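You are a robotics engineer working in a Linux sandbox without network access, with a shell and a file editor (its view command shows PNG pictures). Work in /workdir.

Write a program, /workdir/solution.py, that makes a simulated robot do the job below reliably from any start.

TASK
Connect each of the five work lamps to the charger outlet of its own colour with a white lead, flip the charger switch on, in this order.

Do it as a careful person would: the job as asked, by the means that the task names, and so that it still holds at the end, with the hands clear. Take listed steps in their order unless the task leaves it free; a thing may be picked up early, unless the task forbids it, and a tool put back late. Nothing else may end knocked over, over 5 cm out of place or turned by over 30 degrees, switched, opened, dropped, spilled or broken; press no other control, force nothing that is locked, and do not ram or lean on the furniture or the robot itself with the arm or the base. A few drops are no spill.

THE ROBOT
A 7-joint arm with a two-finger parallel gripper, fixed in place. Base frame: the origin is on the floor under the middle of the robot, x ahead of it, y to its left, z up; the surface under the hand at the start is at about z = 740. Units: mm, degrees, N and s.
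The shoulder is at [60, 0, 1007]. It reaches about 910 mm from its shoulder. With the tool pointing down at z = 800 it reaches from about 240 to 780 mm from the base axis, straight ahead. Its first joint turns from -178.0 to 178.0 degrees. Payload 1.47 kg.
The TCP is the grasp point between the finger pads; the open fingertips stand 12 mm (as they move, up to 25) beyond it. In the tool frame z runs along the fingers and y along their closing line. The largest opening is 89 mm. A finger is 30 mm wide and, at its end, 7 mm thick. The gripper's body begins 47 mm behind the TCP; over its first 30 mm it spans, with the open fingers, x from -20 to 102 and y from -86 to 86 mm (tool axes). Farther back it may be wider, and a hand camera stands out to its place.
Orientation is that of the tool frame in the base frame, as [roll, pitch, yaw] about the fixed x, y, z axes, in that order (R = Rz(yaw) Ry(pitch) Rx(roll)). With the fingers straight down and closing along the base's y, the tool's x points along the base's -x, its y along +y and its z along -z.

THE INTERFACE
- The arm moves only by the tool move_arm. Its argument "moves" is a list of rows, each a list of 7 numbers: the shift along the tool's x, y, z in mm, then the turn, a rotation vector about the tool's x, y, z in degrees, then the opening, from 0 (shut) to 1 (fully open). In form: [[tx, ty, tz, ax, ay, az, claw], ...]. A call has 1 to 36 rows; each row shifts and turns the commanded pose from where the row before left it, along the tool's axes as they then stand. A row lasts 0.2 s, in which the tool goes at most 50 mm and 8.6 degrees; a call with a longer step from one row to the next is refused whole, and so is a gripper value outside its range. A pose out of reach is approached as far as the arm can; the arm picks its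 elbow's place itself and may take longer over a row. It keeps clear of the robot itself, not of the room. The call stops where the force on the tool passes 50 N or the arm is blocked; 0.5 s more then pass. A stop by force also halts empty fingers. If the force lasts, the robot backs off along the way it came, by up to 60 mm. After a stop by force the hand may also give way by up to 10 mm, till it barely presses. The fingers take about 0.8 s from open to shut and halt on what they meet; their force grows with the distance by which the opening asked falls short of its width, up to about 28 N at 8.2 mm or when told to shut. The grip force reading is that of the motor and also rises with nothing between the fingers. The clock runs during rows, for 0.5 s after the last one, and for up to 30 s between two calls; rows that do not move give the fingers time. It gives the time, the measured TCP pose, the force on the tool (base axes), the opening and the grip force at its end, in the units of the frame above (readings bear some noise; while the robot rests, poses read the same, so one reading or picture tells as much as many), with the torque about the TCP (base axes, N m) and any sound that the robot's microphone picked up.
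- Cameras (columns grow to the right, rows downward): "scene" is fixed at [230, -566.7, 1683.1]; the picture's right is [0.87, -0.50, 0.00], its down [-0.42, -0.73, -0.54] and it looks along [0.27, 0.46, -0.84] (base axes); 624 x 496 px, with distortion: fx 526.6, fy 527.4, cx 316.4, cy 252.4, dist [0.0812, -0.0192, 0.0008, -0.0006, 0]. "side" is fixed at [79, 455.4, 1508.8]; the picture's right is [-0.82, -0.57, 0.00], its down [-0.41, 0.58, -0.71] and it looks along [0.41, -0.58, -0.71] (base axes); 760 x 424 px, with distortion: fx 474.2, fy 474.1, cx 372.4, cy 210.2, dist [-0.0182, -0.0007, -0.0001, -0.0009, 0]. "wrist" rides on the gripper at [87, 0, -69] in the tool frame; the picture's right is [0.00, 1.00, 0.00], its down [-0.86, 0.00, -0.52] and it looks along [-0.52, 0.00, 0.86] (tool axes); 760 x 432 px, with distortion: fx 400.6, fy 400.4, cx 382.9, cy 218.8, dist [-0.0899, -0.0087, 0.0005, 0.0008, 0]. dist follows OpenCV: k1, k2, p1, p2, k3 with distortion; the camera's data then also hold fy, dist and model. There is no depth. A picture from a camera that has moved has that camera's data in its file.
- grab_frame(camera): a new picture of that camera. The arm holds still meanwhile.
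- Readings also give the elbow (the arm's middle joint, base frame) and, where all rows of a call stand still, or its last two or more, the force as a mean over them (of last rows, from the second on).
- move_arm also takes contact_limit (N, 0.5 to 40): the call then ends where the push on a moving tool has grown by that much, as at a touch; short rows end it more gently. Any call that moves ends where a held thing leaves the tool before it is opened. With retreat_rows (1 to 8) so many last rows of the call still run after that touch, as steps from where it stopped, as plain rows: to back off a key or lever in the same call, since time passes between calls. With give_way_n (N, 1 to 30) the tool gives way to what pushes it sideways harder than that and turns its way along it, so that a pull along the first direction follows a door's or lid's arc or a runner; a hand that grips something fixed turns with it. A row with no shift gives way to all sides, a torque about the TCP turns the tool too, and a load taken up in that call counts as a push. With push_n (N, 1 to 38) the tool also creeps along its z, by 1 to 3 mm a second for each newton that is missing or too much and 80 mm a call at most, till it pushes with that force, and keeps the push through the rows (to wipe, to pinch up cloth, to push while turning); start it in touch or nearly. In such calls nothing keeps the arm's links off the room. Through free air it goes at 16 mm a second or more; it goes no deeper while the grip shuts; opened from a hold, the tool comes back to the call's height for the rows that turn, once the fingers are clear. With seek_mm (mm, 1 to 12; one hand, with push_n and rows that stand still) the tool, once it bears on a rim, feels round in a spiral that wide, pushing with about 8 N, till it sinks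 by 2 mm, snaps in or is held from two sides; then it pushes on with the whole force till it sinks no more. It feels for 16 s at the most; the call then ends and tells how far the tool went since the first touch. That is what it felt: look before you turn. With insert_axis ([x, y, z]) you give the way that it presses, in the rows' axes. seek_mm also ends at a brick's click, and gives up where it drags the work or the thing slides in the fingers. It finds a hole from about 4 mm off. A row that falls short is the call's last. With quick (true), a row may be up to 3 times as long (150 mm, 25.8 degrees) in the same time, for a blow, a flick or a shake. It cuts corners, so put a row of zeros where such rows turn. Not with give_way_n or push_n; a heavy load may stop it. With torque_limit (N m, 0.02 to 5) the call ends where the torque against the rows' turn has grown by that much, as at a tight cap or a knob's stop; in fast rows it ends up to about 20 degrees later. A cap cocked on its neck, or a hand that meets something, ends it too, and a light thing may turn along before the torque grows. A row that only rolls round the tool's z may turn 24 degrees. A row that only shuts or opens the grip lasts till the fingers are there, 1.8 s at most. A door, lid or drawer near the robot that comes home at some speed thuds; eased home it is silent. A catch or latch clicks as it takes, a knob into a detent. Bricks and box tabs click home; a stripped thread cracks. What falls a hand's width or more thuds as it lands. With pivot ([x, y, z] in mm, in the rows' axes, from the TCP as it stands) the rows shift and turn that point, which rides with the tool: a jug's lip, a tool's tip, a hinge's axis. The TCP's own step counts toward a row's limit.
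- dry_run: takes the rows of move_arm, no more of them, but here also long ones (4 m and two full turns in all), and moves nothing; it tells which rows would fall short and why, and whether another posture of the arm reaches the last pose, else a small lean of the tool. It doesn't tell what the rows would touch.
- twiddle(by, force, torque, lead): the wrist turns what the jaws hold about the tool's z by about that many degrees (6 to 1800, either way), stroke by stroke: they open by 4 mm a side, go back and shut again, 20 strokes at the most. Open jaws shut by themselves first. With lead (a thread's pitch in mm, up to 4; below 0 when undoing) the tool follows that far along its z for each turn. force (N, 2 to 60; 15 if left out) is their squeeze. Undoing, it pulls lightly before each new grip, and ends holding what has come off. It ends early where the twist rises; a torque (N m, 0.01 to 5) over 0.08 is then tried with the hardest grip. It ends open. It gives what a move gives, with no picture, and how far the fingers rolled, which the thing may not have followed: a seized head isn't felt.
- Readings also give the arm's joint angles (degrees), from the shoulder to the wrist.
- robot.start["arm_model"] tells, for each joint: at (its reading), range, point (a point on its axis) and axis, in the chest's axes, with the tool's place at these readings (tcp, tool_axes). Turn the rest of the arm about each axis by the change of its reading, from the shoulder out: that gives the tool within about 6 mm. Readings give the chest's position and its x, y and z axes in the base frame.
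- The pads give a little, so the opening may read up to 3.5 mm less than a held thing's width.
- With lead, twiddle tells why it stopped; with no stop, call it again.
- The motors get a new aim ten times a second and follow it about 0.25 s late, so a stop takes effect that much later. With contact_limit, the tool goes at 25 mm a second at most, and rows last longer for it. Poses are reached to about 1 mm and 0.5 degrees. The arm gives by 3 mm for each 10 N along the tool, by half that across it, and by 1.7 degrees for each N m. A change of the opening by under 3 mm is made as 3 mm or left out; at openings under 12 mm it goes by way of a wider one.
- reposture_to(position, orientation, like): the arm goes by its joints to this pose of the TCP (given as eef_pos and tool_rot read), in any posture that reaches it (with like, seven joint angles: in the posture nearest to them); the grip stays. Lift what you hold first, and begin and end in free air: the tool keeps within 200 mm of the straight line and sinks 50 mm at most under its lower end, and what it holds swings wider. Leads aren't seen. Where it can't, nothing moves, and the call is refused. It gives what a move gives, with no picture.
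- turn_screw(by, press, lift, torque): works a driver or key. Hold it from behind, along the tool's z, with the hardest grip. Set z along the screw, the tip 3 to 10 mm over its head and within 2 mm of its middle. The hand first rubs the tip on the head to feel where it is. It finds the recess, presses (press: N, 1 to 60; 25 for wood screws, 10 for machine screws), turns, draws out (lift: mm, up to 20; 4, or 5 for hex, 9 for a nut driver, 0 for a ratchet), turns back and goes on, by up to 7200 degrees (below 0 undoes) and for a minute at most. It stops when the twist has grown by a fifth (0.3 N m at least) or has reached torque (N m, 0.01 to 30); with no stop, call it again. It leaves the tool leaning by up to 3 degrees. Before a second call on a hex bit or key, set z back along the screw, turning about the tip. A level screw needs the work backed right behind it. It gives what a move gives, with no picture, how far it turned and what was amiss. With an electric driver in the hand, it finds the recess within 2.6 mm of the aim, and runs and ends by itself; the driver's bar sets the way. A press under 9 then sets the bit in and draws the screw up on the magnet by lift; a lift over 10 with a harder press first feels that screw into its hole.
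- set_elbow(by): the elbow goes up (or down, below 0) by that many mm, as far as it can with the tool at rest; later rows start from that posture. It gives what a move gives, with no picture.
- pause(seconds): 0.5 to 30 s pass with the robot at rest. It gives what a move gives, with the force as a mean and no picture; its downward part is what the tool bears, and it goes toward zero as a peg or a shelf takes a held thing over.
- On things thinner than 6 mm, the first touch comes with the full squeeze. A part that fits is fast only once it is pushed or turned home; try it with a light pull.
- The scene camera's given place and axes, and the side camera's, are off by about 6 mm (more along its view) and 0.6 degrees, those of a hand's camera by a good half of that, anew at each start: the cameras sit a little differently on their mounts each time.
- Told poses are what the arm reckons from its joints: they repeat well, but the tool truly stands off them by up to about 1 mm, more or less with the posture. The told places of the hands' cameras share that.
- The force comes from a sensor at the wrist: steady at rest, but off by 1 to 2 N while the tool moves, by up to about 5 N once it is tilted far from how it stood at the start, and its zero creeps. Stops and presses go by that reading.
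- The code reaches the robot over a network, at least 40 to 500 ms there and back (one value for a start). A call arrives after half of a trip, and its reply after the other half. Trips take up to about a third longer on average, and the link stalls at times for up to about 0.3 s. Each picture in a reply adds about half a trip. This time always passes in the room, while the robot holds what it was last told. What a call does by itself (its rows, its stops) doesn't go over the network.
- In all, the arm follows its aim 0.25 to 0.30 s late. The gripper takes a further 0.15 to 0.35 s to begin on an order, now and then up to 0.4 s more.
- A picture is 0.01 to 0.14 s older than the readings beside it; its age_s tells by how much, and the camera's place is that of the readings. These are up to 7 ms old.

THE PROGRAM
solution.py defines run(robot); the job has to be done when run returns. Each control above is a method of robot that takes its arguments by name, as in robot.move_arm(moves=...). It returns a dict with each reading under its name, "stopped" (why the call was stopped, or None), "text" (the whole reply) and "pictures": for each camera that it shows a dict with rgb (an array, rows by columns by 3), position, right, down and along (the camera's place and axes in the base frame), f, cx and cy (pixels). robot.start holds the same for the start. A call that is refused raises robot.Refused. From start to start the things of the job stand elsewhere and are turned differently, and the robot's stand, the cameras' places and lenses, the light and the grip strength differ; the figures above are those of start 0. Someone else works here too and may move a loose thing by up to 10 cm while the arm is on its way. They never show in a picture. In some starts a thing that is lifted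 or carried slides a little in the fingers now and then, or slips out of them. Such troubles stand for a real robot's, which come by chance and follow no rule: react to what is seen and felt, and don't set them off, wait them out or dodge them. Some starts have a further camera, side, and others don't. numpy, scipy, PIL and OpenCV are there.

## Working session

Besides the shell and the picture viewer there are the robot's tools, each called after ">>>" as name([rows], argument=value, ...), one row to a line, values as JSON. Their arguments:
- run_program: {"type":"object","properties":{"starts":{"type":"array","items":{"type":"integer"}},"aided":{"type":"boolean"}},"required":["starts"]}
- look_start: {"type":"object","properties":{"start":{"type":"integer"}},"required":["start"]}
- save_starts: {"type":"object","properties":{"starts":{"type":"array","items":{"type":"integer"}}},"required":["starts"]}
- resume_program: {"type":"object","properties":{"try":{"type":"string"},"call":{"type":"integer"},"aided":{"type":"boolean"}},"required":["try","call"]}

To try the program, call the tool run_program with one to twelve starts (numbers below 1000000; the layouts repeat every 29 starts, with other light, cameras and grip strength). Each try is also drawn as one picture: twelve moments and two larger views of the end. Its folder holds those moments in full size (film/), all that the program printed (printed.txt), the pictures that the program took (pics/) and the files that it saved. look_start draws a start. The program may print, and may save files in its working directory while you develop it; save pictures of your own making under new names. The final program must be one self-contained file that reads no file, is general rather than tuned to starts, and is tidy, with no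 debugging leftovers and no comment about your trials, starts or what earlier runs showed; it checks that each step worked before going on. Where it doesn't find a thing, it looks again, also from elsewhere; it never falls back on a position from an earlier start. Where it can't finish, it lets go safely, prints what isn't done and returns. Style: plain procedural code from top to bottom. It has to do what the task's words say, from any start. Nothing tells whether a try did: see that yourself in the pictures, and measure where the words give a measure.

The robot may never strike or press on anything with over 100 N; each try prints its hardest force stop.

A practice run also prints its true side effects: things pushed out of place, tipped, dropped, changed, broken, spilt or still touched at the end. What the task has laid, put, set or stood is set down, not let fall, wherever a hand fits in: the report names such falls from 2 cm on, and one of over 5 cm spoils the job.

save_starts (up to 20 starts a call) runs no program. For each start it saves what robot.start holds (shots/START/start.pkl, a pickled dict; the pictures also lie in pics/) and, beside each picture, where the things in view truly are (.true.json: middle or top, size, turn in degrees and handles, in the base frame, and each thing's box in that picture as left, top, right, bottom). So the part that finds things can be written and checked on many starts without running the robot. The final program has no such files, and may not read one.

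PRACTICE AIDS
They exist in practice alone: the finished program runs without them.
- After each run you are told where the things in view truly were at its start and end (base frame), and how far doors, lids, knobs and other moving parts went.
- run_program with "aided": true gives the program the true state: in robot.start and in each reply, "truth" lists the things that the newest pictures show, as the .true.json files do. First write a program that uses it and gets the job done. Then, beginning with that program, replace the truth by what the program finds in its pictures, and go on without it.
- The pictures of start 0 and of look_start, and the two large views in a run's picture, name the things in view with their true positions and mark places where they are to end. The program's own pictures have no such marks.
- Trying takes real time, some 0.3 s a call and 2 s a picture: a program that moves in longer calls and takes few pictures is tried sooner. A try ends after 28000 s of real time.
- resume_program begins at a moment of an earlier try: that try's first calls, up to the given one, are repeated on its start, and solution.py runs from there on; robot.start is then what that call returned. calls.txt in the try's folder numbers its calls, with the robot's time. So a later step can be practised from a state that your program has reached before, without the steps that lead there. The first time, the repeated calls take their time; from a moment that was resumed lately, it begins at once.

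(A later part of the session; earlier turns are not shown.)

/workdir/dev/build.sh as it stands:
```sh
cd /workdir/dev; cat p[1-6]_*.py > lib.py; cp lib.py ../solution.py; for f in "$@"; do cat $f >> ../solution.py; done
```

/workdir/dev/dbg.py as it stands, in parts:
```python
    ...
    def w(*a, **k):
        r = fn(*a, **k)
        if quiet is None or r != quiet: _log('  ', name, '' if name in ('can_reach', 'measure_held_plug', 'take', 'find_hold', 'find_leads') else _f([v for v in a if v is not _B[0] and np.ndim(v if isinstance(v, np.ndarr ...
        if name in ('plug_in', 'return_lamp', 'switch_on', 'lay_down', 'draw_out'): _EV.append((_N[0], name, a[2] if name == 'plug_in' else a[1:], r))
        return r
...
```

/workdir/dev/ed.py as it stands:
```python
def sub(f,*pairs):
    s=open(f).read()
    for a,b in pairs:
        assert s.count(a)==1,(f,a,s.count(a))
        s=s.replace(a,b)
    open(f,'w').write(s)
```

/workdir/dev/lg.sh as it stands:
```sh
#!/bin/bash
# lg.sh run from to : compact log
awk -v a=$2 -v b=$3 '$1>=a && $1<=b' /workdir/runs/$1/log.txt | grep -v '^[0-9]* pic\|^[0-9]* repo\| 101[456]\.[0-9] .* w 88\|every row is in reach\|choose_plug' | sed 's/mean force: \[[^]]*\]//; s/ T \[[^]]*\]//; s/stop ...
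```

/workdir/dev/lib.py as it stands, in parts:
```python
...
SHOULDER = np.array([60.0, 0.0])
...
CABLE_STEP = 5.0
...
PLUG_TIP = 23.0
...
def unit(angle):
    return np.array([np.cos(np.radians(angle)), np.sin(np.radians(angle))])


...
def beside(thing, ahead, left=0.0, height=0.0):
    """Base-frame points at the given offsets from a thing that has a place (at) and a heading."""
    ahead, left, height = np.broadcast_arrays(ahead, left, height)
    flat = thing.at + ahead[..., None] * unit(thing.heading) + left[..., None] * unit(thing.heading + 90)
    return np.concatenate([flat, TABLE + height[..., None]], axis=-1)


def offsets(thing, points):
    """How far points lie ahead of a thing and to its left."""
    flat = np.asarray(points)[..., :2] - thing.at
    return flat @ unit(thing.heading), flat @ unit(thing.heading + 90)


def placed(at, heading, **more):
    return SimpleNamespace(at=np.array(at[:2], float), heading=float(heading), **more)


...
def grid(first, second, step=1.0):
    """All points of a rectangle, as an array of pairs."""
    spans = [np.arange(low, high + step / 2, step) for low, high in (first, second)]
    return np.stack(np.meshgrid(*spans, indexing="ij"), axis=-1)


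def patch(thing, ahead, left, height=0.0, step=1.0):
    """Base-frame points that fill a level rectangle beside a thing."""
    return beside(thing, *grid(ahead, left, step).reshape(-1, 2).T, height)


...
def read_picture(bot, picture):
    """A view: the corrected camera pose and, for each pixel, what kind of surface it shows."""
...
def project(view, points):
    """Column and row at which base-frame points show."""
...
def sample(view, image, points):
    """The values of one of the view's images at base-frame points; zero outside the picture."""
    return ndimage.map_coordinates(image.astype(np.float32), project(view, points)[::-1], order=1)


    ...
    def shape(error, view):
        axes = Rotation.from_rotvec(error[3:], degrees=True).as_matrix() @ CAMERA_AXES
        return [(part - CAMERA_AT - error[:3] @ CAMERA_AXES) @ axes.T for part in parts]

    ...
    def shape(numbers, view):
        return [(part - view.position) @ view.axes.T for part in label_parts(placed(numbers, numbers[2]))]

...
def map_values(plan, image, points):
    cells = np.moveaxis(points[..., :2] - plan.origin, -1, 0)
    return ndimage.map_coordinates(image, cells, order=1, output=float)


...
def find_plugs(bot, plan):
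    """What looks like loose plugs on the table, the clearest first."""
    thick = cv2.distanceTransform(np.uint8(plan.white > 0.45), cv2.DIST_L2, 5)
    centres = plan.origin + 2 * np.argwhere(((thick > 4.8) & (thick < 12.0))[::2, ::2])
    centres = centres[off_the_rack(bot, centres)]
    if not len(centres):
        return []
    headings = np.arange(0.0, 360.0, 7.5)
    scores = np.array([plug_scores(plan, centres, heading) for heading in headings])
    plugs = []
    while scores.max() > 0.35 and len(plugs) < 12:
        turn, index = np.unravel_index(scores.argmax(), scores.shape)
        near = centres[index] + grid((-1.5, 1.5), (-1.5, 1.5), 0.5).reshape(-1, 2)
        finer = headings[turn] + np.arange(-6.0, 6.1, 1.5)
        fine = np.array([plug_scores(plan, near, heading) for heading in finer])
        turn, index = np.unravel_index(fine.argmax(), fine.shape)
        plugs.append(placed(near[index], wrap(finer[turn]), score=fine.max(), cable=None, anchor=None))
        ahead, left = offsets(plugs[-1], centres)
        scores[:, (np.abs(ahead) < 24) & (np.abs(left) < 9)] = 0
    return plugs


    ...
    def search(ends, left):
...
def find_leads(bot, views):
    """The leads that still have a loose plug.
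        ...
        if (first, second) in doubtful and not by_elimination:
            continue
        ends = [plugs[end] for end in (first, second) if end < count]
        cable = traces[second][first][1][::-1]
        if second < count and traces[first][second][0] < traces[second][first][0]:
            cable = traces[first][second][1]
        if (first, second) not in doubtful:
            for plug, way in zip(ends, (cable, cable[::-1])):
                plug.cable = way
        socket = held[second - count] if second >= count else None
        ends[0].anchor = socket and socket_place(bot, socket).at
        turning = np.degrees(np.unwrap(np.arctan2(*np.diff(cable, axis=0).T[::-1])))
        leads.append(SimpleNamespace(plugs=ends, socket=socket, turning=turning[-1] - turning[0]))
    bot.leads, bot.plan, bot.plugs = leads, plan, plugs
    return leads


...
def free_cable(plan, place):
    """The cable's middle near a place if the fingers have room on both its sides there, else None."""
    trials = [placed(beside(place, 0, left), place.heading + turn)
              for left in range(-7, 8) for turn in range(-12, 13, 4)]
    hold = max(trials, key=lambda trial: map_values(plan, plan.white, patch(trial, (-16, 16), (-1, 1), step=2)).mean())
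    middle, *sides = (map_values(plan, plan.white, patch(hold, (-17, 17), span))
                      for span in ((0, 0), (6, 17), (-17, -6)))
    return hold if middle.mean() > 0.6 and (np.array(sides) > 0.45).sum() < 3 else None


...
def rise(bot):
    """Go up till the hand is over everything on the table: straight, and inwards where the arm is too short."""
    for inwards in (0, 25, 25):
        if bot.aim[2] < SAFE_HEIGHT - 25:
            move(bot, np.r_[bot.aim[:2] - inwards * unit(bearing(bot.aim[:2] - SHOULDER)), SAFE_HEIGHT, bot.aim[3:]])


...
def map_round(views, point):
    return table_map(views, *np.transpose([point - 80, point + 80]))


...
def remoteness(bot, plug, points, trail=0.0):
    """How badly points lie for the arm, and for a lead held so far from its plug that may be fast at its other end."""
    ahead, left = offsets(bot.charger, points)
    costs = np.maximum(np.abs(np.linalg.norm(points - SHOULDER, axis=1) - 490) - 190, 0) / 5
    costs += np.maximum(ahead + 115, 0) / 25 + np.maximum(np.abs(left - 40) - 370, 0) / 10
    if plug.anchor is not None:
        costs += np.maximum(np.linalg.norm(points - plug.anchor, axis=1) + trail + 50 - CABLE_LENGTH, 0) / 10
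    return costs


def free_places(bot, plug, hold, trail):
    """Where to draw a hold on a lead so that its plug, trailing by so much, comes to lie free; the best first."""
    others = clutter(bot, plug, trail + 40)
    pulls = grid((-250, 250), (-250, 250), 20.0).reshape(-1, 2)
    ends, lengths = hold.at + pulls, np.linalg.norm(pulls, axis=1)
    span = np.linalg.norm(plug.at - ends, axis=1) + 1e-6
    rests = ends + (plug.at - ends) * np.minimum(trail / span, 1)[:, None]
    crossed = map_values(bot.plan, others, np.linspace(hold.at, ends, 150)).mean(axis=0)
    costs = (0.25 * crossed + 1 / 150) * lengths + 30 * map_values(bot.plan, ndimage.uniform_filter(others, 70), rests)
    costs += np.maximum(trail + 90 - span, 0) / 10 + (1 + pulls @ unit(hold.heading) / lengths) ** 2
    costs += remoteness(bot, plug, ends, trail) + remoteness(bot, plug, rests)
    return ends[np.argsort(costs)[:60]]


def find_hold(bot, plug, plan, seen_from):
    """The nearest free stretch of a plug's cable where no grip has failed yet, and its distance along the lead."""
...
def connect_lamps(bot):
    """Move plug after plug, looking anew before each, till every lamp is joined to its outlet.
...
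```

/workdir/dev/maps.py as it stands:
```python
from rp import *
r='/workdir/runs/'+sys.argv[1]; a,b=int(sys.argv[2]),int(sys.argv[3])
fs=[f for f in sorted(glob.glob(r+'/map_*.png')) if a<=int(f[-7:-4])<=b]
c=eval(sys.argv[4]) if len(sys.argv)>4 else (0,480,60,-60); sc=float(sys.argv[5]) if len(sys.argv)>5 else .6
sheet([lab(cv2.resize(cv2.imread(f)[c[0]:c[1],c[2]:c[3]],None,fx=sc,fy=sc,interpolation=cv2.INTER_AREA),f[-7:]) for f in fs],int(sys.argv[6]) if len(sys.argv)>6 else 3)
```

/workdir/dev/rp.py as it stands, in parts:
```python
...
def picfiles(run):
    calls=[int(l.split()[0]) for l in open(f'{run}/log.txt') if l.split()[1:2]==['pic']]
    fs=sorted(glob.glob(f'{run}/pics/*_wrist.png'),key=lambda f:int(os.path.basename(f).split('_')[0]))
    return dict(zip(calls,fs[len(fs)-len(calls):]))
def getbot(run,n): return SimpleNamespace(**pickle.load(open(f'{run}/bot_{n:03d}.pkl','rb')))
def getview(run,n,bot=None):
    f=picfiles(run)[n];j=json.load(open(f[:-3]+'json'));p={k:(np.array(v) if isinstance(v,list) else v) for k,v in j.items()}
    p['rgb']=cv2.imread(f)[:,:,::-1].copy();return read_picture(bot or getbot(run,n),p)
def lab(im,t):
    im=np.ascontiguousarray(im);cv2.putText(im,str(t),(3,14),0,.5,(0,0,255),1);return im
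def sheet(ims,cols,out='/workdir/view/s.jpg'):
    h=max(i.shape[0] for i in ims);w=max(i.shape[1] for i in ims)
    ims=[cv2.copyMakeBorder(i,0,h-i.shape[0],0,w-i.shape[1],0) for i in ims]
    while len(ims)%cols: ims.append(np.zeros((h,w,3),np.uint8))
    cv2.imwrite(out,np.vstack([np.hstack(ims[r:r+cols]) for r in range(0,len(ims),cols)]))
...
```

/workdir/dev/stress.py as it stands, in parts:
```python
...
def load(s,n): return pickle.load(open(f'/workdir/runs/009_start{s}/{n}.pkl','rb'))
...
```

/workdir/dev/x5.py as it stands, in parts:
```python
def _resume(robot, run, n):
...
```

View /workdir/view/s.jpg

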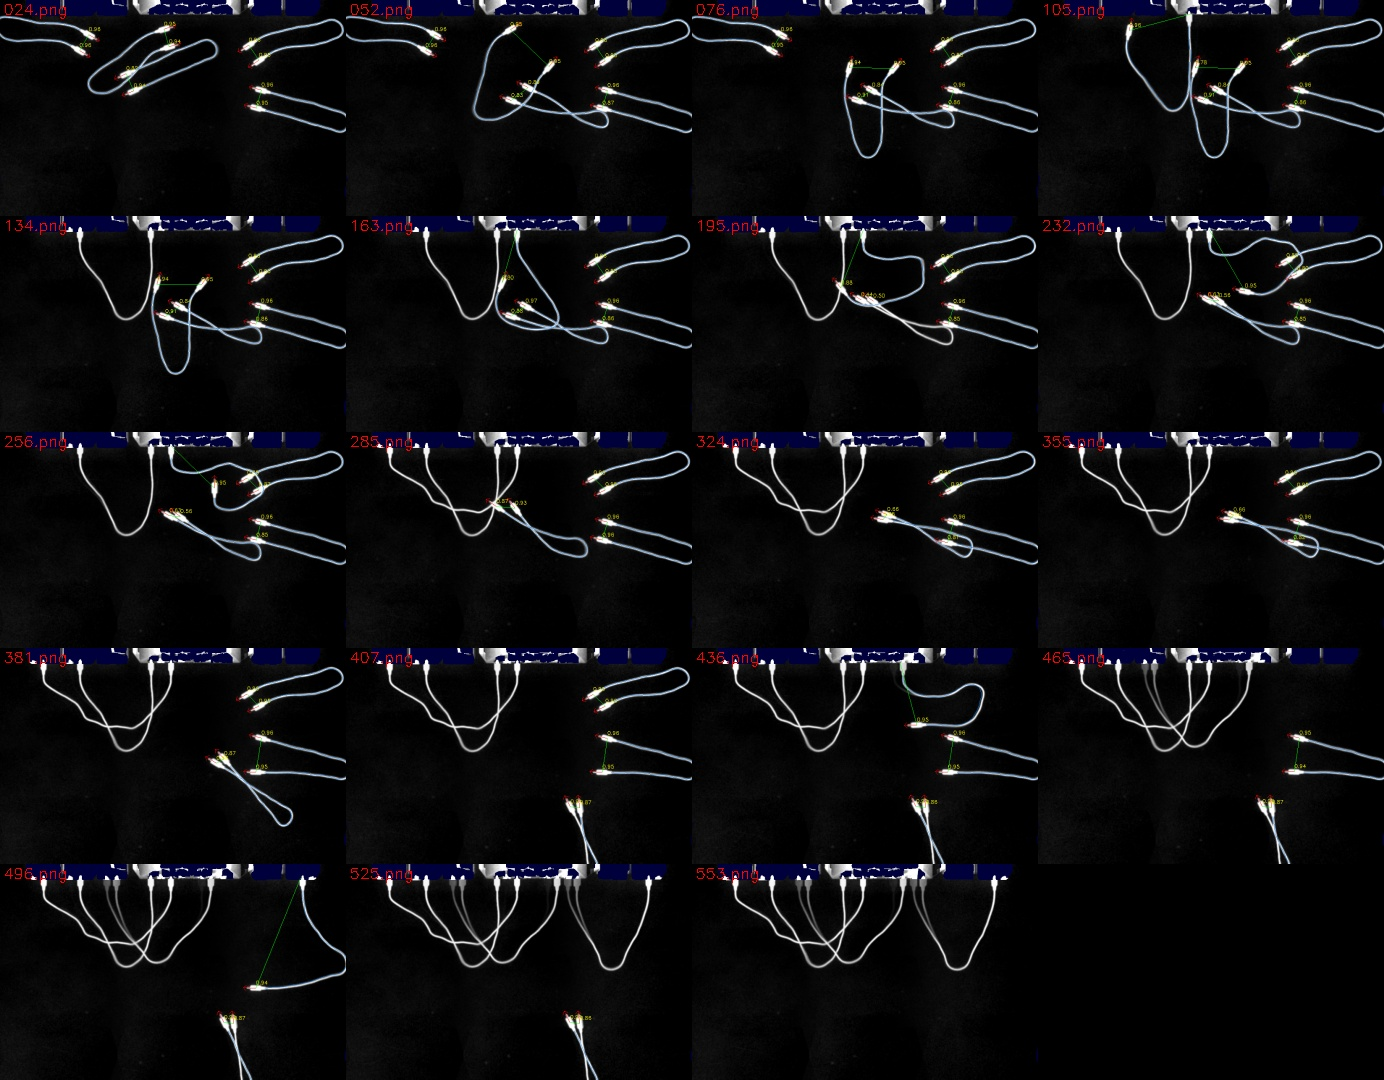

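View /workdir/runs/034_start315719/film.png

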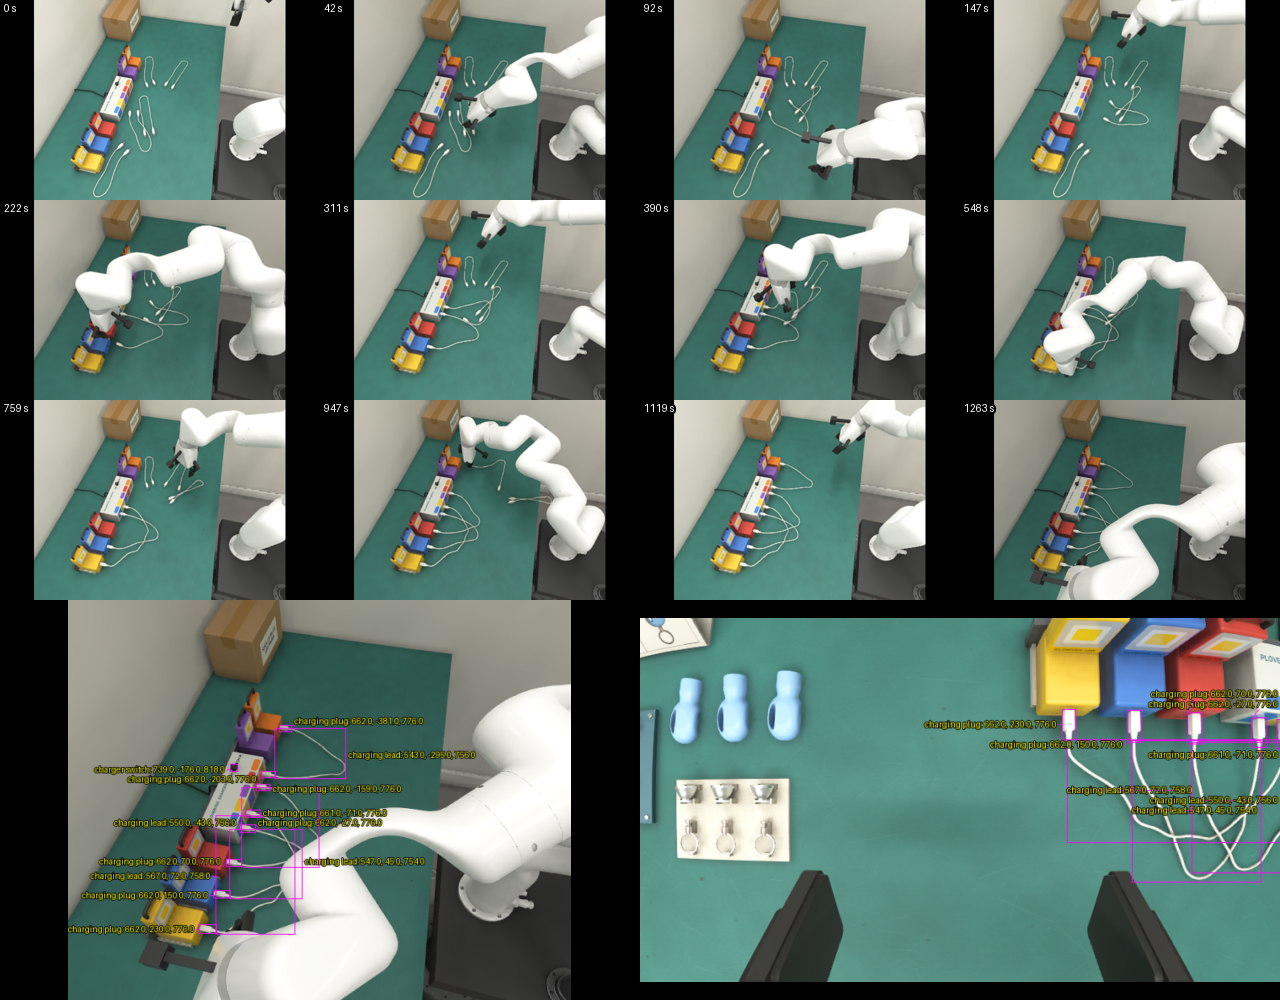

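```bash
cd /workdir/dev && cat > pulls.py <<'EOF'
from rp import *
rows=[]
for r in sorted(sum((glob.glob('/workdir/runs/%s_*'%a) for a in sys.argv[1:]),[])):
    L=open(r+'/log.txt').read().split('\n')
    FL=[i for i,l in enumerate(L) if ' find_leads ' in l]
    def leads(i): return [([np.array([float(x) for x in p]) for p in re.findall(r'<(\S+) (\S+) h(\S+) s',m)],'None' in m) for m in L[i].split('L(')[1:]]
    for i,l in enumerate(L):
        m=re.search(r'find_hold +-> \[<(\S+) (\S+) h(\S+)> (\S+)\]',l)
        if not m: continue
        hx,hy,hh,tr=map(float,m.groups())
        j=next(k for k in range(i,len(L)) if ' draw_out ' in L[k]); t=[k for k in range(i,j) if ' take ' in L[k]]
        if not t or float(L[t[0]].split()[-1])<.8: continue
        end=np.array([float(x) for x in re.search(r't\d+ \[([^\]]*)\]',L[t[0]+1]).group(1).split()])
        p=np.array([float(x) for x in re.search(r'<(\S+) (\S+) h(\S+) s',L[j]).groups()])
        b=[k for k in FL if k<i][-1]; a=[k for k in FL if k>j]
        ld=[x for x in leads(b) if any(np.linalg.norm(q[:2]-p[:2])<3 for q in x[0])]
        if not ld or not a or len(ld[0][0])<2: continue
        o=[q for q in ld[0][0] if np.linalg.norm(q[:2]-p[:2])>=3][0]; d0=np.linalg.norm(o[:2]-p[:2])
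        pull=end[:2]-(hx,hy); side=np.sign((p[:2]-o[:2])@unit(hh+90))
        exp=end[:2]
        cand=[(min(np.linalg.norm(q[:2]-exp) for q in x[0]),x) for x in leads(a[0]) if len(x[0])==2 and not any(all(any(np.linalg.norm(q[:2]-w[:2])<4 for w in y[0]) for q in x[0]) for y in leads(b))]
        if not cand: continue
        x=min(cand,key=lambda c:c[0])[1]; d1=np.linalg.norm(x[0][0][:2]-x[0][1][:2]); om=min(np.linalg.norm(q[:2]-o[:2]) for q in x[0])
        rows.append((pull@unit(hh+90)*side,pull@unit(hh),tr,d0,d1,om,end[2]-766,r[14:],l.split()[0]))
for x in sorted(rows):
    if x[3]<60: print('away %4.0f fwd %4.0f trail %3.0f  apart %3.0f -> %3.0f  other moved %3.0f lift %2.0f %s %s'%x)
EOF
python3 pulls.py 022 026 027 033 034
python3 - <<'EOF'
from rp import *
B=SimpleNamespace(camera_offset=np.zeros(3),camera_error=np.zeros(6))
out=[]
for s in range(29):
    st=pickle.load(open(f'/workdir/shots/{s}/start.pkl','rb')); p=dict(st['pictures']['scene']); p.setdefault('fy',p['f']); p.setdefault('dist',[0]*5)
    v=read_picture(B,p); e=[]
    for y in (-450,-300,300,450):
        xs=np.arange(0,420.); pts=np.c_[xs,np.full(len(xs),y),np.full(len(xs),740.)]
        m=sample(v,v.mat,pts)>.5; c,rw=project(v,pts); ins=(c>2)&(c<p['rgb'].shape[1]-2)&(rw>2)&(rw<p['rgb'].shape[0]-2)
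        k=np.flatnonzero(np.convolve(m,np.ones(15),'same')>14)
        e.append(int(xs[k[0]]-7) if len(k) and k[0]>12 and ins[k[0]-12] else -1)
    out.append('%d:%s'%(s,min([x for x in e if x>0] or [-1])))
print(' '.join(out))
EOF
```

```text
away -266 fwd    1 trail 263  apart  26 ->  74  other moved 124 lift 13 034_start723989 90
away -256 fwd  -70 trail 273  apart  44 ->  84  other moved 119 lift 44 027_start705167 28
away -254 fwd   16 trail 283  apart  44 -> 105  other moved  83 lift 44 033_start1014 86
away -251 fwd   -1 trail 203  apart  44 ->  34  other moved  82 lift 44 027_start755919 93
away -231 fwd  -24 trail 173  apart  44 ->  28  other moved  96 lift 44 034_start166675 86
away -230 fwd   14 trail 163  apart  44 ->  28  other moved  66 lift 43 026_start157 86
away -228 fwd -125 trail 263  apart  44 ->  71  other moved 135 lift 43 034_start192331 28
away -228 fwd   37 trail 153  apart  44 ->  43  other moved  52 lift 44 027_start755919 178
away -208 fwd  -52 trail 163  apart  43 ->  25  other moved  96 lift 44 026_start170 30
away -204 fwd  -64 trail 163  apart  44 -> 128  other moved 163 lift 44 034_start315719 30
away -187 fwd  -78 trail 153  apart  44 ->  37  other moved 107 lift 44 033_start35 60
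away -184 fwd  -85 trail 153  apart  44 ->  36  other moved 109 lift 43 026_start151 69
away -175 fwd -147 trail 113  apart  44 ->  82  other moved  79 lift 44 026_start161 278
away -153 fwd  -86 trail  43  apart  44 -> 108  other moved   0 lift 43 034_start723989 172
away -134 fwd  -64 trail  63  apart  44 ->  44  other moved 320 lift 44 027_start798855 144
away -131 fwd  -68 trail  43  apart  44 ->  38  other moved  40 lift 44 033_start1019 200
away -129 fwd  -73 trail  43  apart  44 ->  37  other moved  33 lift 44 027_start340986 224
away -128 fwd -113 trail  63  apart  44 -> 134  other moved   9 lift 44 033_start798855 86
away -122 fwd  -73 trail  43  apart  44 ->  79  other moved   1 lift 44 034_start437056 114
away -117 fwd  -80 trail  43  apart  44 ->  80  other moved   0 lift 44 026_start171 58
away -110 fwd  -71 trail  43  apart  38 ->  50  other moved  65 lift 44 033_start1019 224
away -109 fwd  -71 trail  43  apart  37 ->  49  other moved  67 lift 44 027_start340986 248
away  -64 fwd  -81 trail  63  apart  16 ->  81  other moved 168 lift 14 034_start315719 359
away  -57 fwd  -86 trail 113  apart  26 ->  82  other moved 208 lift 13 026_start170 207
away  -40 fwd -103 trail 153  apart  44 ->  51  other moved 221 lift 13 034_start315719 302
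away  -23 fwd -135 trail  63  apart  47 ->  82  other moved   1 lift 43 022_start141 171
away  -13 fwd  -86 trail  43  apart  24 ->  52  other moved  35 lift 43 034_start166675 239
away   -9 fwd  -94 trail 133  apart  18 ->  64  other moved 176 lift 14 033_start1004 244
away   17 fwd  -56 trail  43  apart  44 ->  78  other moved   1 lift 44 022_start140 674
away   33 fwd -264 trail  43  apart  44 -> 275  other moved   0 lift 44 022_start143 26
away   33 fwd -263 trail  63  apart  44 -> 240  other moved  34 lift 43 033_start1013 28
away   34 fwd  -88 trail  43  apart  21 ->  98  other moved   0 lift 14 027_start755919 202
away   46 fwd -232 trail  43  apart  44 -> 237  other moved   2 lift 44 033_start35 142
away   52 fwd  -96 trail  63  apart  53 ->  87  other moved   1 lift 14 027_start703377 224
away   52 fwd -232 trail  43  apart  44 -> 245  other moved   1 lift 44 026_start151 151
away   54 fwd  -96 trail  53  apart  49 ->  86  other moved   1 lift 14 022_start127 390
away   58 fwd  -98 trail  43  apart  29 -> 133  other moved   3 lift 14 026_start170 371
away   72 fwd  -97 trail  43  apart  50 -> 132  other moved   1 lift 14 033_start1017 282
away   76 fwd  -93 trail  43  apart  53 -> 130  other moved   0 lift 13 027_start243022 289
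away   94 fwd  -75 trail  63  apart  19 -> 106  other moved   1 lift 13 034_start139240 230
away  106 fwd  -75 trail  73  apart  21 ->  23  other moved 114 lift 14 034_start315719 385
0:182 1:192 2:190 3:193 4:185 5:186 6:196 7:197 8:260 9:284 10:181 11:196 12:177 13:229 14:183 15:229 16:187 17:194 18:205 19:177 20:183 21:236 22:181 23:249 24:207 25:205 26:178 27:202 28:194
```

```bash
cd /workdir && bash dev/lg.sh 034_start723989 194 220 150 | grep -v "t[0-9]* \[.* w 88" | head -40;  bash dev/lg.sh 034_start723989 395 406 150 | grep -v "t[0-9]* \[.* w 88"| grep -v "move [234] t" | head; python3 dev/maps.py 034_start723989 160 570 "(0,480,60,-60)" 0.42 4
```

```text
194 find_leads -> [L([<430.2 317.0 h-13.5 s0.83> <484.7 267.0 h-34.5 s0.94>] None t-202) L([<595.7 -270.0 h123.0 s0.96> <638.2 -246.5 h117.0 s0.96>] N
196 find_again [. <496.7 -211.0 h-145.5 s0.79>] -> <497.7 -212.0 h-151.5 s0.88>
196 plug_is_free True
198 move 4 t383 [ 503. -208.9 831.3 28.5 -0.1 -0.1] F [-0.4, 0.2, 0.2] w 29.6 j3 -1 j7 -54 e 1277 
199 find_again [. <497.7 -212.0 h-151.5 s0.88>] -> None
201 move 2 t385 [ 503. -209.3 811.8 28.5 -0.1 -0.1] F [-0.3, 0.1, -0.1] w 21.5 j3 -1 j7 -54 e 1272 
202 move 3 {'contact_limit': 4} t387 [ 503.1 -209. 766.7 28.5 -0.1 -0.1] F [-0.4, 0.1, 0.0] w 21.5 j3 -1 j7 -54 e 1257 
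203 move 2 t389 [ 503. -209. 766.7 28.5 -0.1 -0.1] F [-0.4, 0.1, 0.1] w 11.9 j3 -1 j7 -54 e 1257 
203 take -> 11.9
204 move 33 {'contact_limit': 7} t398 [ 610.9 -199. 796. -179.9 -0. 0. ] F [-0.4, 0.2, 0.2] w 11.9 j3 -32 j7 144 e 1208 
205 move 2 {'contact_limit': 7} t400 [ 629.3 -199.8 795.9 -179.9 -0. 0. ] F [-0.3, 0.1, 0.1] w 11.9 j3 -31 j7 145 e 1196 
206 find_hole [. <675.4 -199.6 h0.0>] -> <673.2 -199.8 h0.0>
206 measure_held_plug -> [[-30. 0. 19.9] 0.0]
207 move 3 t402 [ 641. -199.6 795.9 -179.9 -0. 0. ] F [-0.3, 0.2, -0.2] w 11.9 j3 -31 j7 146 e 1188 
208 move 8 {'contact_limit': 22} t404 [ 650.9 -200.6 794.6 -180. 0.7 -0.1] F [-3.0, -0.2, 0.4] w 11.9 j3 -30 j7 146 e 1178 stopped in row 7: limit
209 move 2 t405 [ 648.3 -199.9 795.8 -180. -0. -0.1] F [-0.2, -0.2, -0.1] w 11.9 j3 -30 j7 146 e 1183 
210 move 2 t406 [ 648.4 -199.9 791.6 -180. -0. -0.1] F [-0.3, -0.1, 0.1] w 11.9 j3 -30 j7 146 e 1181 
211 move 2 t407 [ 650.5 -200. 795.1 -180. 0.1 -0.1] F [-3.1, 0.8, -0.4] w 11.9 j3 -30 j7 146 e 1180 
211 tip_is_caught [] -> False
212 move 5 {'push_n': 24} t424 [ 652.8 -201.4 801.3 -178.9 1.8 -0.7] F [-12.9, 8.5, 2.7] w 11.9 j3 -30 j7 146 e 1175 | the tool went since the first t
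213 move 2 t425 [ 651.5 -201.9 802.2 -178.9 0.8 -0.4] F [0.1, 5.0, -2.9] w 11.9 j3 -30 j7 146 e 1180 
214 move 2 t426 [ 651.5 -202. 801.8 -178.9 0.6 -0.4] F [-4.0, 6.8, 3.4] w 11.9 j3 -30 j7 145 e 1180 
215 move 2 t427 [ 652.2 -202.1 801.8 -178.9 1.5 -0.7] F [-12.2, 8.3, 2.6] w 11.9 j3 -30 j7 146 e 1177 
215 tip_is_caught [] -> True
216 move 2 t429 [ 651.9 -201.8 802. -178.9 1.5 -0.7] F [-0.4, 0.1, 0.1] w 22.0 j3 -30 j7 146 e 1177 
217 move 2 t430 [ 654.7 -206. 799. -180.4 -1. 0.7] F [-0.6, 0.1, 0.1] w 22.0 j3 -31 j7 146 e 1181 
218 move 2 t432 [ 654.6 -205.9 798.1 -180.4 -1. 0.7] F [-0.4, 0.1, 0.2] w 0.0 j3 -31 j7 146 e 1180 
218 push_home [<674.5 -199.8 h0.0> 0.0 -180.0 0.0] -> False
218 insert [[purple lamp] [-29.1 0. 20.8] -180.0 0.0] -> False
219 move 2 t433 [ 654.6 -205.9 798.1 -180.4 -1. 0.7] F [-0.3, 0.0, 0.1] w 44.4 j3 -31 j7 146 e 1180 
220 move 6 {'contact_limit': 6} t441 [ 650.6 -205.4 954.7 -180.4 -1. 0.7] F [-0.5, 0.0, -0.1] w 44.4 j3 -35 j7 150 e 1222 
220 lay_down [<496.7 -211.0 h-145.5 s0.79> -180.0] -> None
220 plug_in [<496.7 -211.0 h-145.5 s0.79> [purple lamp]] -> False
395 find_leads -> [L([<524.8 -130.6 h-118.5 s0.89>] ('purple', 'outlet') t-92) L([<596.3 -270.6 h123.0 s0.95> <638.3 -246.6 h117.0 s0.97>] None t176)]
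397 find_again [. <524.8 -130.6 h-118.5 s0.89>] -> <524.8 -130.6 h-118.5 s0.90>
397 plug_is_free True
397 find_again [. <524.8 -130.6 h-118.5 s0.89>] -> <524.8 -130.6 h-118.5 s0.90>
401 move 3 {'contact_limit': 4} t793 [ 524.8 -130.7 766.4 -118.6 -0. 0.2] F [-0.2, 0.1, -0.1] w 22.0 j3 7 j7 106 e 1260 
402 take -> 16.8
403 move 23 {'contact_limit': 7} t803 [ 574.4 -115. 812.2 0.2 -0. 0. ] F [-0.4, -0.1, -0.2] w 16.8 j3 23 j7 -4 e 1254 
404 move 3 {'contact_limit': 4} t805 [ 574.5 -114.9 766.3 0.2 -0. 0. ] F [-0.3, -0.3, 0.1] w 16.8 j3 22 j7 -1 e 1236 
406 move 7 {'contact_limit': 6} t816 [ 577.6 -114.8 955.1 0.2 -0. 0. ] F [-0.3, -0.3, -0.1] w 44.4 j3 26 j7 -8 e 1281 
406 lay_down [<524.8 -130.6 h-118.5 s0.89> 0.0] -> None
```

View /workdir/view/s.jpg

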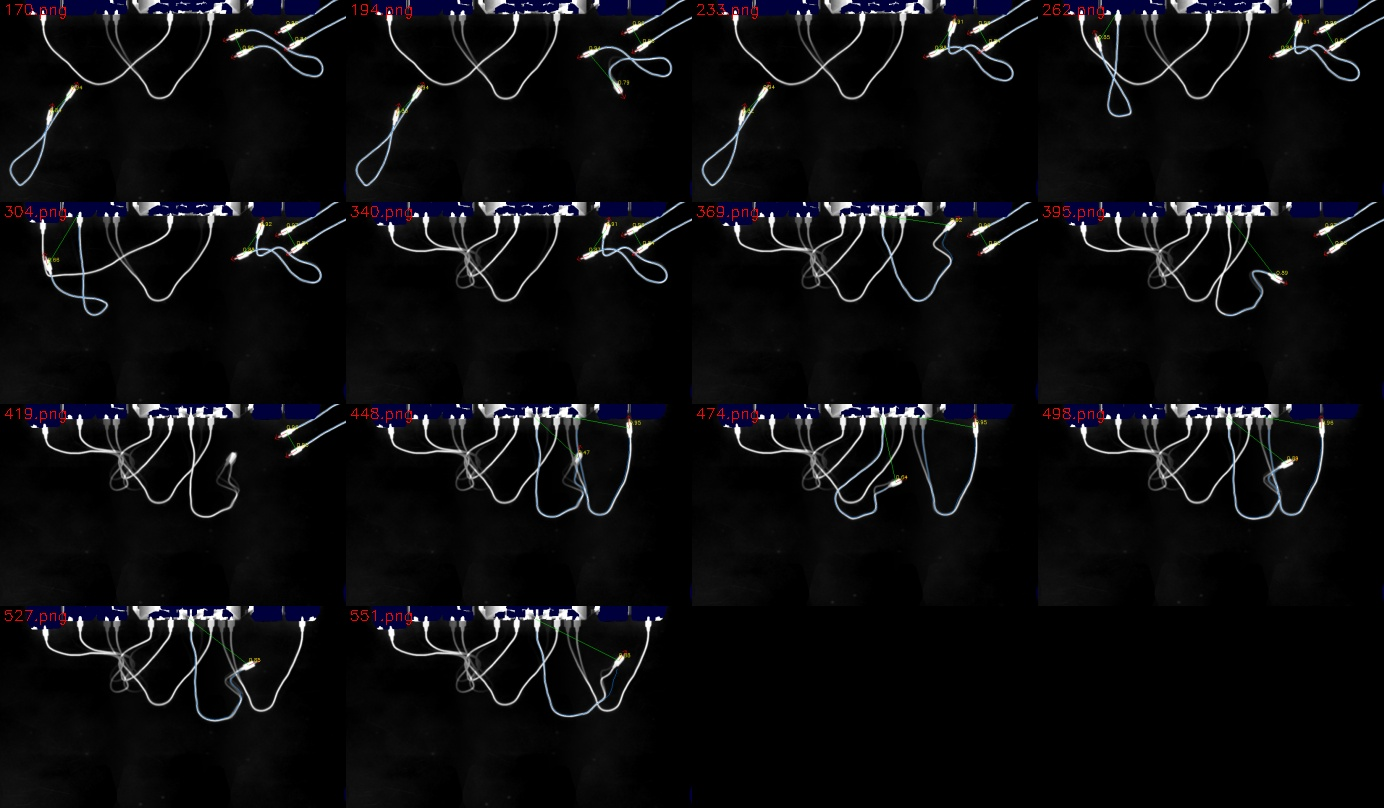

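```bash
cd /workdir/dev && cp lib.py old7/lib8.py && python3 - <<'EOF'
from ed import sub
sub('p4_leads.py',
('score=fine.max(), cable=None, anchor=None))','score=fine.max(), cable=None, anchor=None, folded=False))'),
('''                plug.cable = way
''','''                plug.cable = way
                plug.folded = len(ends) == 2 and np.linalg.norm(ends[0].at - ends[1].at) < 36
'''))
sub('p6_job.py',
('''    """How badly points lie for the arm, and for a lead held so far from its plug that may be fast at its other end."""
    ahead, left = offsets(bot.charger, points)
    costs = np.maximum(np.abs(np.linalg.norm(points - SHOULDER, axis=1) - 490) - 190, 0) / 5
    costs += np.maximum(ahead + 115, 0) / 25 + np.maximum(np.abs(left - 40) - 370, 0) / 10
''','''    """How badly points lie: out of reach, near the rack or the table's edge, or too far from a lead's fast end."""
    ahead, left = offsets(bot.charger, points)
    costs = np.maximum(np.abs(np.linalg.norm(points - SHOULDER, axis=1) - 490) - 190, 0) / 5
    costs += np.maximum(ahead + 115, 0) / 25 + np.maximum(-ahead - 310, 0) / 5
    costs += np.maximum(np.abs(left - 40) - 370, 0) / 10
'''),
('''    """Where to draw a hold on a lead so that its plug, trailing by so much, comes to lie free; the best first."""
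''','''    """Where to draw a hold on a lead so that its plug, trailing by so much, comes to lie free; the best first.

    A folded lead, whose plugs lie side by side, would slide along as a whole: it is drawn away from its other half.
    """
'''),
('''    costs += remoteness(bot, plug, ends, trail) + remoteness(bot, plug, rests)
''','''    costs += remoteness(bot, plug, ends, trail) + remoteness(bot, plug, rests)
    if plug.folded:
        other_half = offsets(hold, plug.cable[-1 - round((trail - PLUG_TIP) / CABLE_STEP)])[1]
        costs += np.clip(100 + np.sign(other_half) * offsets(hold, ends)[1], 0, 130) / 25
'''))
EOF
bash build.sh dbg.py; awk 'length>120' lib.py
cat > o20.py <<'EOF'
from rp import *
import lib, copy, importlib.util
sp=importlib.util.spec_from_file_location('lib8','/workdir/dev/old7/lib8.py'); lib8=importlib.util.module_from_spec(sp); sp.loader.exec_module(lib8)
ims=[]
for r in sorted(glob.glob('/workdir/runs/034_*')):
    L=open(r+'/log.txt').read().split('\n'); pf=sorted(picfiles(r))
    for i,l in enumerate(L):
        m=re.search(r'find_hold +-> \[<(\S+) (\S+) h(\S+)> (\S+)\]',l)
        if not m: continue
        hx,hy,hh,tr=map(float,m.groups()); hold=placed((hx,hy),hh)
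        j=next(k for k in range(i,len(L)) if ' draw_out ' in L[k]); p=np.array([float(x) for x in re.search(r'<(\S+) (\S+) h(\S+) s',L[j]).groups()])
        n=int([x for x in L[:i] if ' find_leads ' in x][-1].split()[0])
        ks=[k for k in pf if k<=n][-6:]; b=getbot(r,[k for k in pf if k>n][0]); vs=[getview(r,k,b) for k in ks]
        find_leads(b,vs); plug=min(b.plugs,key=lambda q:np.linalg.norm(q.at-p[:2]))
        old=lib8.free_places(b,plug,hold,tr)[0]; new=free_places(b,plug,hold,tr)[0]
        print(r[-6:],n,plug.folded,tr,old-hold.at,new-hold.at,flush=True)
        if plug.folded or np.linalg.norm(old-new)>1:
            plan=b.plan; im=cv2.cvtColor(np.uint8(plan.white*255),cv2.COLOR_GRAY2BGR); im=np.ascontiguousarray(im[::-1,::-1]); H,W=im.shape[:2]
            px=lambda q:(int(W-1-(q[1]-plan.origin[1])),int(H-1-(q[0]-plan.origin[0])))
            cv2.arrowedLine(im,px(hold.at),px(old),(0,0,255),2); cv2.arrowedLine(im,px(hold.at),px(new),(0,255,0),2); cv2.circle(im,px(plug.at),18,(0,255,255),1)
            c=px(hold.at); im=cv2.copyMakeBorder(im,300,300,300,300,0)[c[1]+50:c[1]+550,c[0]+20:c[0]+580]
            ims.append(lab(cv2.resize(im,None,fx=.6,fy=.6,interpolation=cv2.INTER_AREA),f'{r[-6:]} {n} {plug.folded}'))
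sheet(ims,4)
EOF
timeout 570 python3 o20.py
```

```text
100268 260 False 53.0 [  50. -130.] [  50. -130.]
139240 226 True 63.0 [ 50. 110.] [70. 90.]
139240 281 False 43.0 [-90.  10.] [-90.  10.]
139240 334 False 53.0 [  70. -110.] [  70. -110.]
166675 82 False 173.0 [-230.   30.] [-230.   30.]
166675 224 True 43.0 [-70.  50.] [-70.  50.]
192331 24 False 263.0 [-250.   70.] [-250.   70.]
315719 24 False 163.0 [-170. -130.] [-170. -130.]
315719 52 False 43.0 [-110.  -10.] [-110.  -10.]
315719 163 False 263.0 [190. -30.] [190. -30.]
315719 195 False 143.0 [  30. -130.] [  30. -130.]
315719 285 False 153.0 [  10. -110.] [  10. -110.]
315719 355 True 63.0 [-90. -50.] [ 70. -90.]
315719 381 True 73.0 [-130.   10.] [-30. 210.]
315719 525 False 73.0 [-150.  -90.] [ 110. -210.]
437056 112 False 43.0 [-110.   90.] [-110.   90.]
437056 340 False 63.0 [ 10. -90.] [ 10. -90.]
644456 53 False 43.0 [-110.  110.] [-110.  110.]
644456 135 False 93.0 [-190.  150.] [-190.  150.]
644456 214 False 63.0 [-10. -90.] [-10. -90.]
644456 341 False 43.0 [-10. -90.] [-10. -90.]
723989 82 True 263.0 [-250.   90.] [-150.  130.]
723989 170 False 43.0 [-150.  -90.] [-150.  -90.]
723989 369 False 123.0 [-110.   50.] [-110.   50.]
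723989 448 False 133.0 [-30. 150.] [-30. 150.]
779399 288 False 53.0 [  70. -130.] [  70. -130.]
```

View /workdir/view/s.jpg

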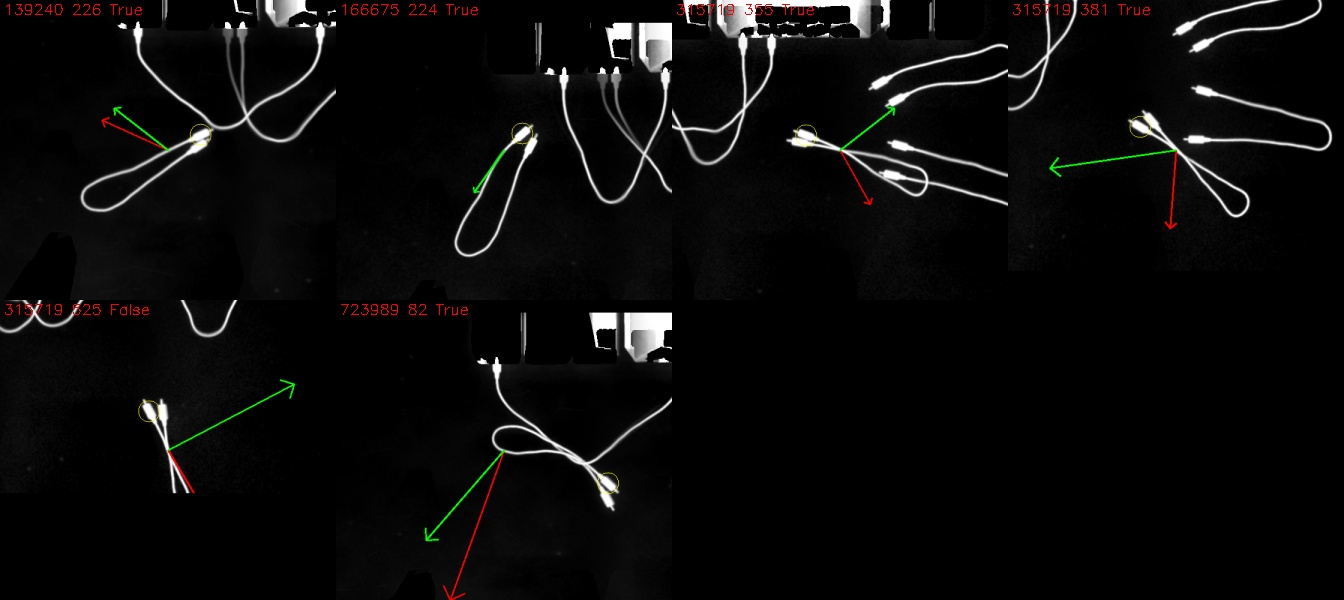

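```bash
cd /workdir/dev && cat > o21.py <<'EOF'
from rp import *
out=[]
for r in sorted(glob.glob('/workdir/runs/034_*')):
    L=open(r+'/log.txt').read().split('\n'); pf=sorted(picfiles(r))
    for i,l in enumerate(L):
        m=re.search(r'find_hold +-> \[<(\S+) (\S+) h(\S+)> (\S+)\]',l)
        if not m: continue
        hx,hy,hh,tr=map(float,m.groups()); hold=placed((hx,hy),hh); n=int(l.split()[0])
        k=[k for k in pf if k<=n][-1]; plan=map_round([getview(r,k)],hold.at)
        W=map_values(plan,plan.white,beside(hold,*np.moveaxis(grid((-17,17),(-8,8)),-1,0)))
        out.append(((W>.45).sum(1).mean(),W.sum(1).mean(),(W>.45).sum(1).max(),tr,r[-6:],n))
for o in sorted(out): print('%.1f %.1f %d tr%d %s %d'%o,end=' | ')
EOF
timeout 570 python3 o21.py; cat x5.py x6.py
```

```text
3.7 4.0 5 tr123 723989 373 | 3.9 4.0 4 tr93 644456 139 | 4.0 4.1 5 tr43 644456 55 | 4.0 4.5 4 tr63 437056 344 | 4.0 4.6 5 tr63 644456 218 | 4.0 4.7 4 tr53 779399 292 | 4.0 4.1 5 tr43 315719 54 | 4.1 4.1 5 tr43 644456 343 | 4.1 4.4 5 tr263 723989 90 | 4.1 4.2 5 tr173 166675 86 | 4.1 4.6 5 tr153 315719 302 | 4.1 4.8 5 tr43 437056 114 | 4.1 5.0 5 tr53 139240 338 | 4.2 4.4 5 tr43 166675 239 | 4.3 4.7 5 tr263 315719 173 | 4.3 4.2 5 tr163 315719 30 | 4.3 4.5 5 tr133 723989 452 | 4.3 4.9 5 tr63 139240 230 | 4.3 4.9 5 tr263 192331 28 | 4.3 4.6 5 tr143 315719 210 | 4.4 4.3 5 tr43 139240 283 | 4.4 4.3 5 tr43 723989 172 | 4.4 4.8 5 tr53 100268 264 | 6.2 6.7 8 tr73 315719 531 | 6.7 6.9 10 tr63 315719 359 | 6.7 7.2 8 tr73 315719 385 | 
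def _resume(robot, run, n):
    import pickle
    bot = SimpleNamespace(**pickle.load(open('/workdir/runs/%s/bot_%03d.pkl' % (run, n), 'rb')))
    bot.robot, bot.reply, bot.plan, bot.snapped = robot, robot.start, None, False
    bot.failed_holds, bot.lamp_moves = [], 0
    bot.pushed = getattr(bot, 'pushed', set(bot.plugged))
    bot.aim = present_pose(bot); _B[0] = bot
    return bot

def _run(robot):
    x = robot.start['eef_pos']
    if abs(x[0] - 653.7) < 1: run_, n, hole, pitch, yaw = '016_start96', 36, (675.1, 231.4), 0.0, 180.1
    elif abs(x[0] - 649.6) < 1: run_, n, hole, pitch, yaw = '022_start140', 163, (676.8, 230.2), 5.8, 180.0
    else: run_, n, hole, pitch, yaw = '014_start13', 127, (675.7, -164.4), 0.0, -179.9
    bot = _resume(robot, run_, n)
    bot.opening = 0.0
    ok = push_home(bot, placed(hole, 0.0), pitch, yaw, 0.0)
    if ok: let_go(bot)
    else: lay_down(bot, None, yaw) if False else None
    look(bot)
```

```bash
cd /workdir/dev && python3 - <<'EOF'
from ed import sub
sub('p4_leads.py',
('''    """The cable's middle near a place if the fingers have room on both its sides there, else None."""
''','''    """The cable's middle near a place if it runs alone there, with room for the fingers on both sides; else None."""
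'''),
('''    middle, *sides = (map_values(plan, plan.white, patch(hold, (-17, 17), span))
                      for span in ((0, 0), (6, 17), (-17, -6)))
    return hold if middle.mean() > 0.6 and (np.array(sides) > 0.45).sum() < 3 else None
''','''    middle, across, *sides = (map_values(plan, plan.white, patch(hold, (-17, 17), span))
                              for span in ((0, 0), (-8, 8), (6, 17), (-17, -6)))
    width = (across > 0.45).sum() / len(middle)
    return hold if middle.mean() > 0.6 and width < 5.5 and (np.array(sides) > 0.45).sum() < 3 else None
'''))
EOF
cat > x7.py <<'EOF'

def _run(robot):
    bot = _resume(robot, '034_start315719', 371)
    connect_lamps(bot)
    print('plugged', len(bot.plugged))
    rise(bot)
EOF
ls /workdir/runs/034_start315719/bot_37*; bash build.sh dbg.py x5.py x7.py; awk 'length>120' lib.py; sed -n '366,372p' /workdir/runs/034_start315719/calls.txt | cut -c1-150; grep -n "^368 " /workdir/runs/034_start315719/log.txt | cut -c1-150
```

```text
/workdir/runs/034_start315719/bot_371.pkl
/workdir/runs/034_start315719/bot_373.pkl
/workdir/runs/034_start315719/bot_375.pkl
/workdir/runs/034_start315719/bot_377.pkl
/workdir/runs/034_start315719/bot_379.pkl
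366 730.3 s move_arm
367 732.5 s reposture_to
368 734.4 s move_arm
369 734.5 s grab_frame
370 738.3 s move_arm
371 738.5 s grab_frame
372 740.9 s move_arm
478:368 move 7 {'contact_limit': 6} t730 [ 398.4 -233.   955.2   43.2   -0.1    0.1] F [-0.1, 0.3, 0.6] T [-0.03, -0.01, 0.01] w 21.9 j3 -8 j7 -76 e 1
479:368    draw_out [<511.6 -127.6 h69.0 s0.66> .] -> None
480:368    lay_better [<511.6 -127.6 h69.0 s0.66> 2 .] -> None
481:368    plug_in [<511.6 -127.6 h69.0 s0.66> [red lamp]] -> False
```

>>> resume_program(try="034_start315719", call=366)

```text
start 315719: the program ran to its end; ended at 1571 s after 419 calls; force stops 0; side effects: none; picture: runs/035_start315719/film.png
truly, at the start (base frame, mm): charging lead middle [551.0, 44.0, 743.0]; charging plug middle [596.0, -66.0, 746.0], turned -75.0 degrees; charging plug middle [638.0, -54.0, 746.0], turned 127.0 degrees; charging lead middle [637.0, 256.0, 742.0]; charging plug middle [587.0, 147.0, 746.0], turned 19.0 degrees; charging plug middle [625.0, 125.0, 746.0], turned 74.0 degrees; charging lead middle [563.0, -88.0, 742.0]; charging plug middle [491.0, 19.0, 746.0], turned -50.0 degrees; charging plug middle [532.0, 37.0, 746.0], turned 119.0 degrees; charging lead middle [439.0, -402.0, 742.0]; charging plug middle [451.0, -273.0, 746.0], turned -97.0 degrees; charging plug middle [493.0, -285.0, 746.0], turned -115.0 degrees; charging lead middle [624.0, -386.0, 742.0]; charging plug middle [564.0, -280.0, 746.0], turned -85.0 degrees; charging plug middle [600.0, -256.0, 746.0], turned 107.0 degrees; charger switch middle [739.0, -176.0, 818.0], slid to 0.0 (shut 0.0, open 14.0)
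truly, at the end (base frame, mm): charging lead middle [572.0, 72.0, 760.0]; charging plug middle [661.0, -71.0, 776.0], turned -153.0 degrees; charging plug middle [662.0, 230.0, 776.0], turned -91.0 degrees; charging lead middle [546.0, 47.0, 754.0]; charging plug middle [661.0, -27.0, 776.0], turned -85.0 degrees; charging plug middle [662.0, 150.0, 776.0], turned -168.0 degrees; charging lead middle [563.0, -283.0, 763.0]; charging plug middle [662.0, -381.0, 776.0], turned -108.0 degrees; charging plug middle [662.0, -203.0, 776.0], turned -21.0 degrees; charging lead middle [546.0, -209.0, 754.0]; charging plug middle [662.0, -115.0, 776.0], turned -13.0 degrees; charging plug middle [663.0, -300.0, 776.0], turned 25.0 degrees; charging lead middle [549.0, -47.0, 755.0]; charging plug middle [662.0, 70.0, 776.0], turned -44.0 degrees; charging plug middle [662.0, -159.0, 776.0], turned 36.0 degrees; charger switch middle [739.0, -176.0, 818.0], slid to 0.0 (shut 0.0, open 14.0)
truly, parts that move: charger switch slides from 0 (shut) to 14 (open) mm: 0 at the start, 0 to 0 on the way, 0 at the end
plugged 10
36:draw_o 36:yL! 60:lay_do 60:yL! 89:yL 118:rO 147:rL 176:pL 202:draw_o 202:pO! 231:pO 259:draw_o 259:oO! 298:draw_o 298:oO! 322:lay_do 322:oL! 351:oL 377:lay_do 377:oO! 406:oO real 2994s r-159/71 o-203/-378 y-71/230 b-27/150 p-115/-299
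```

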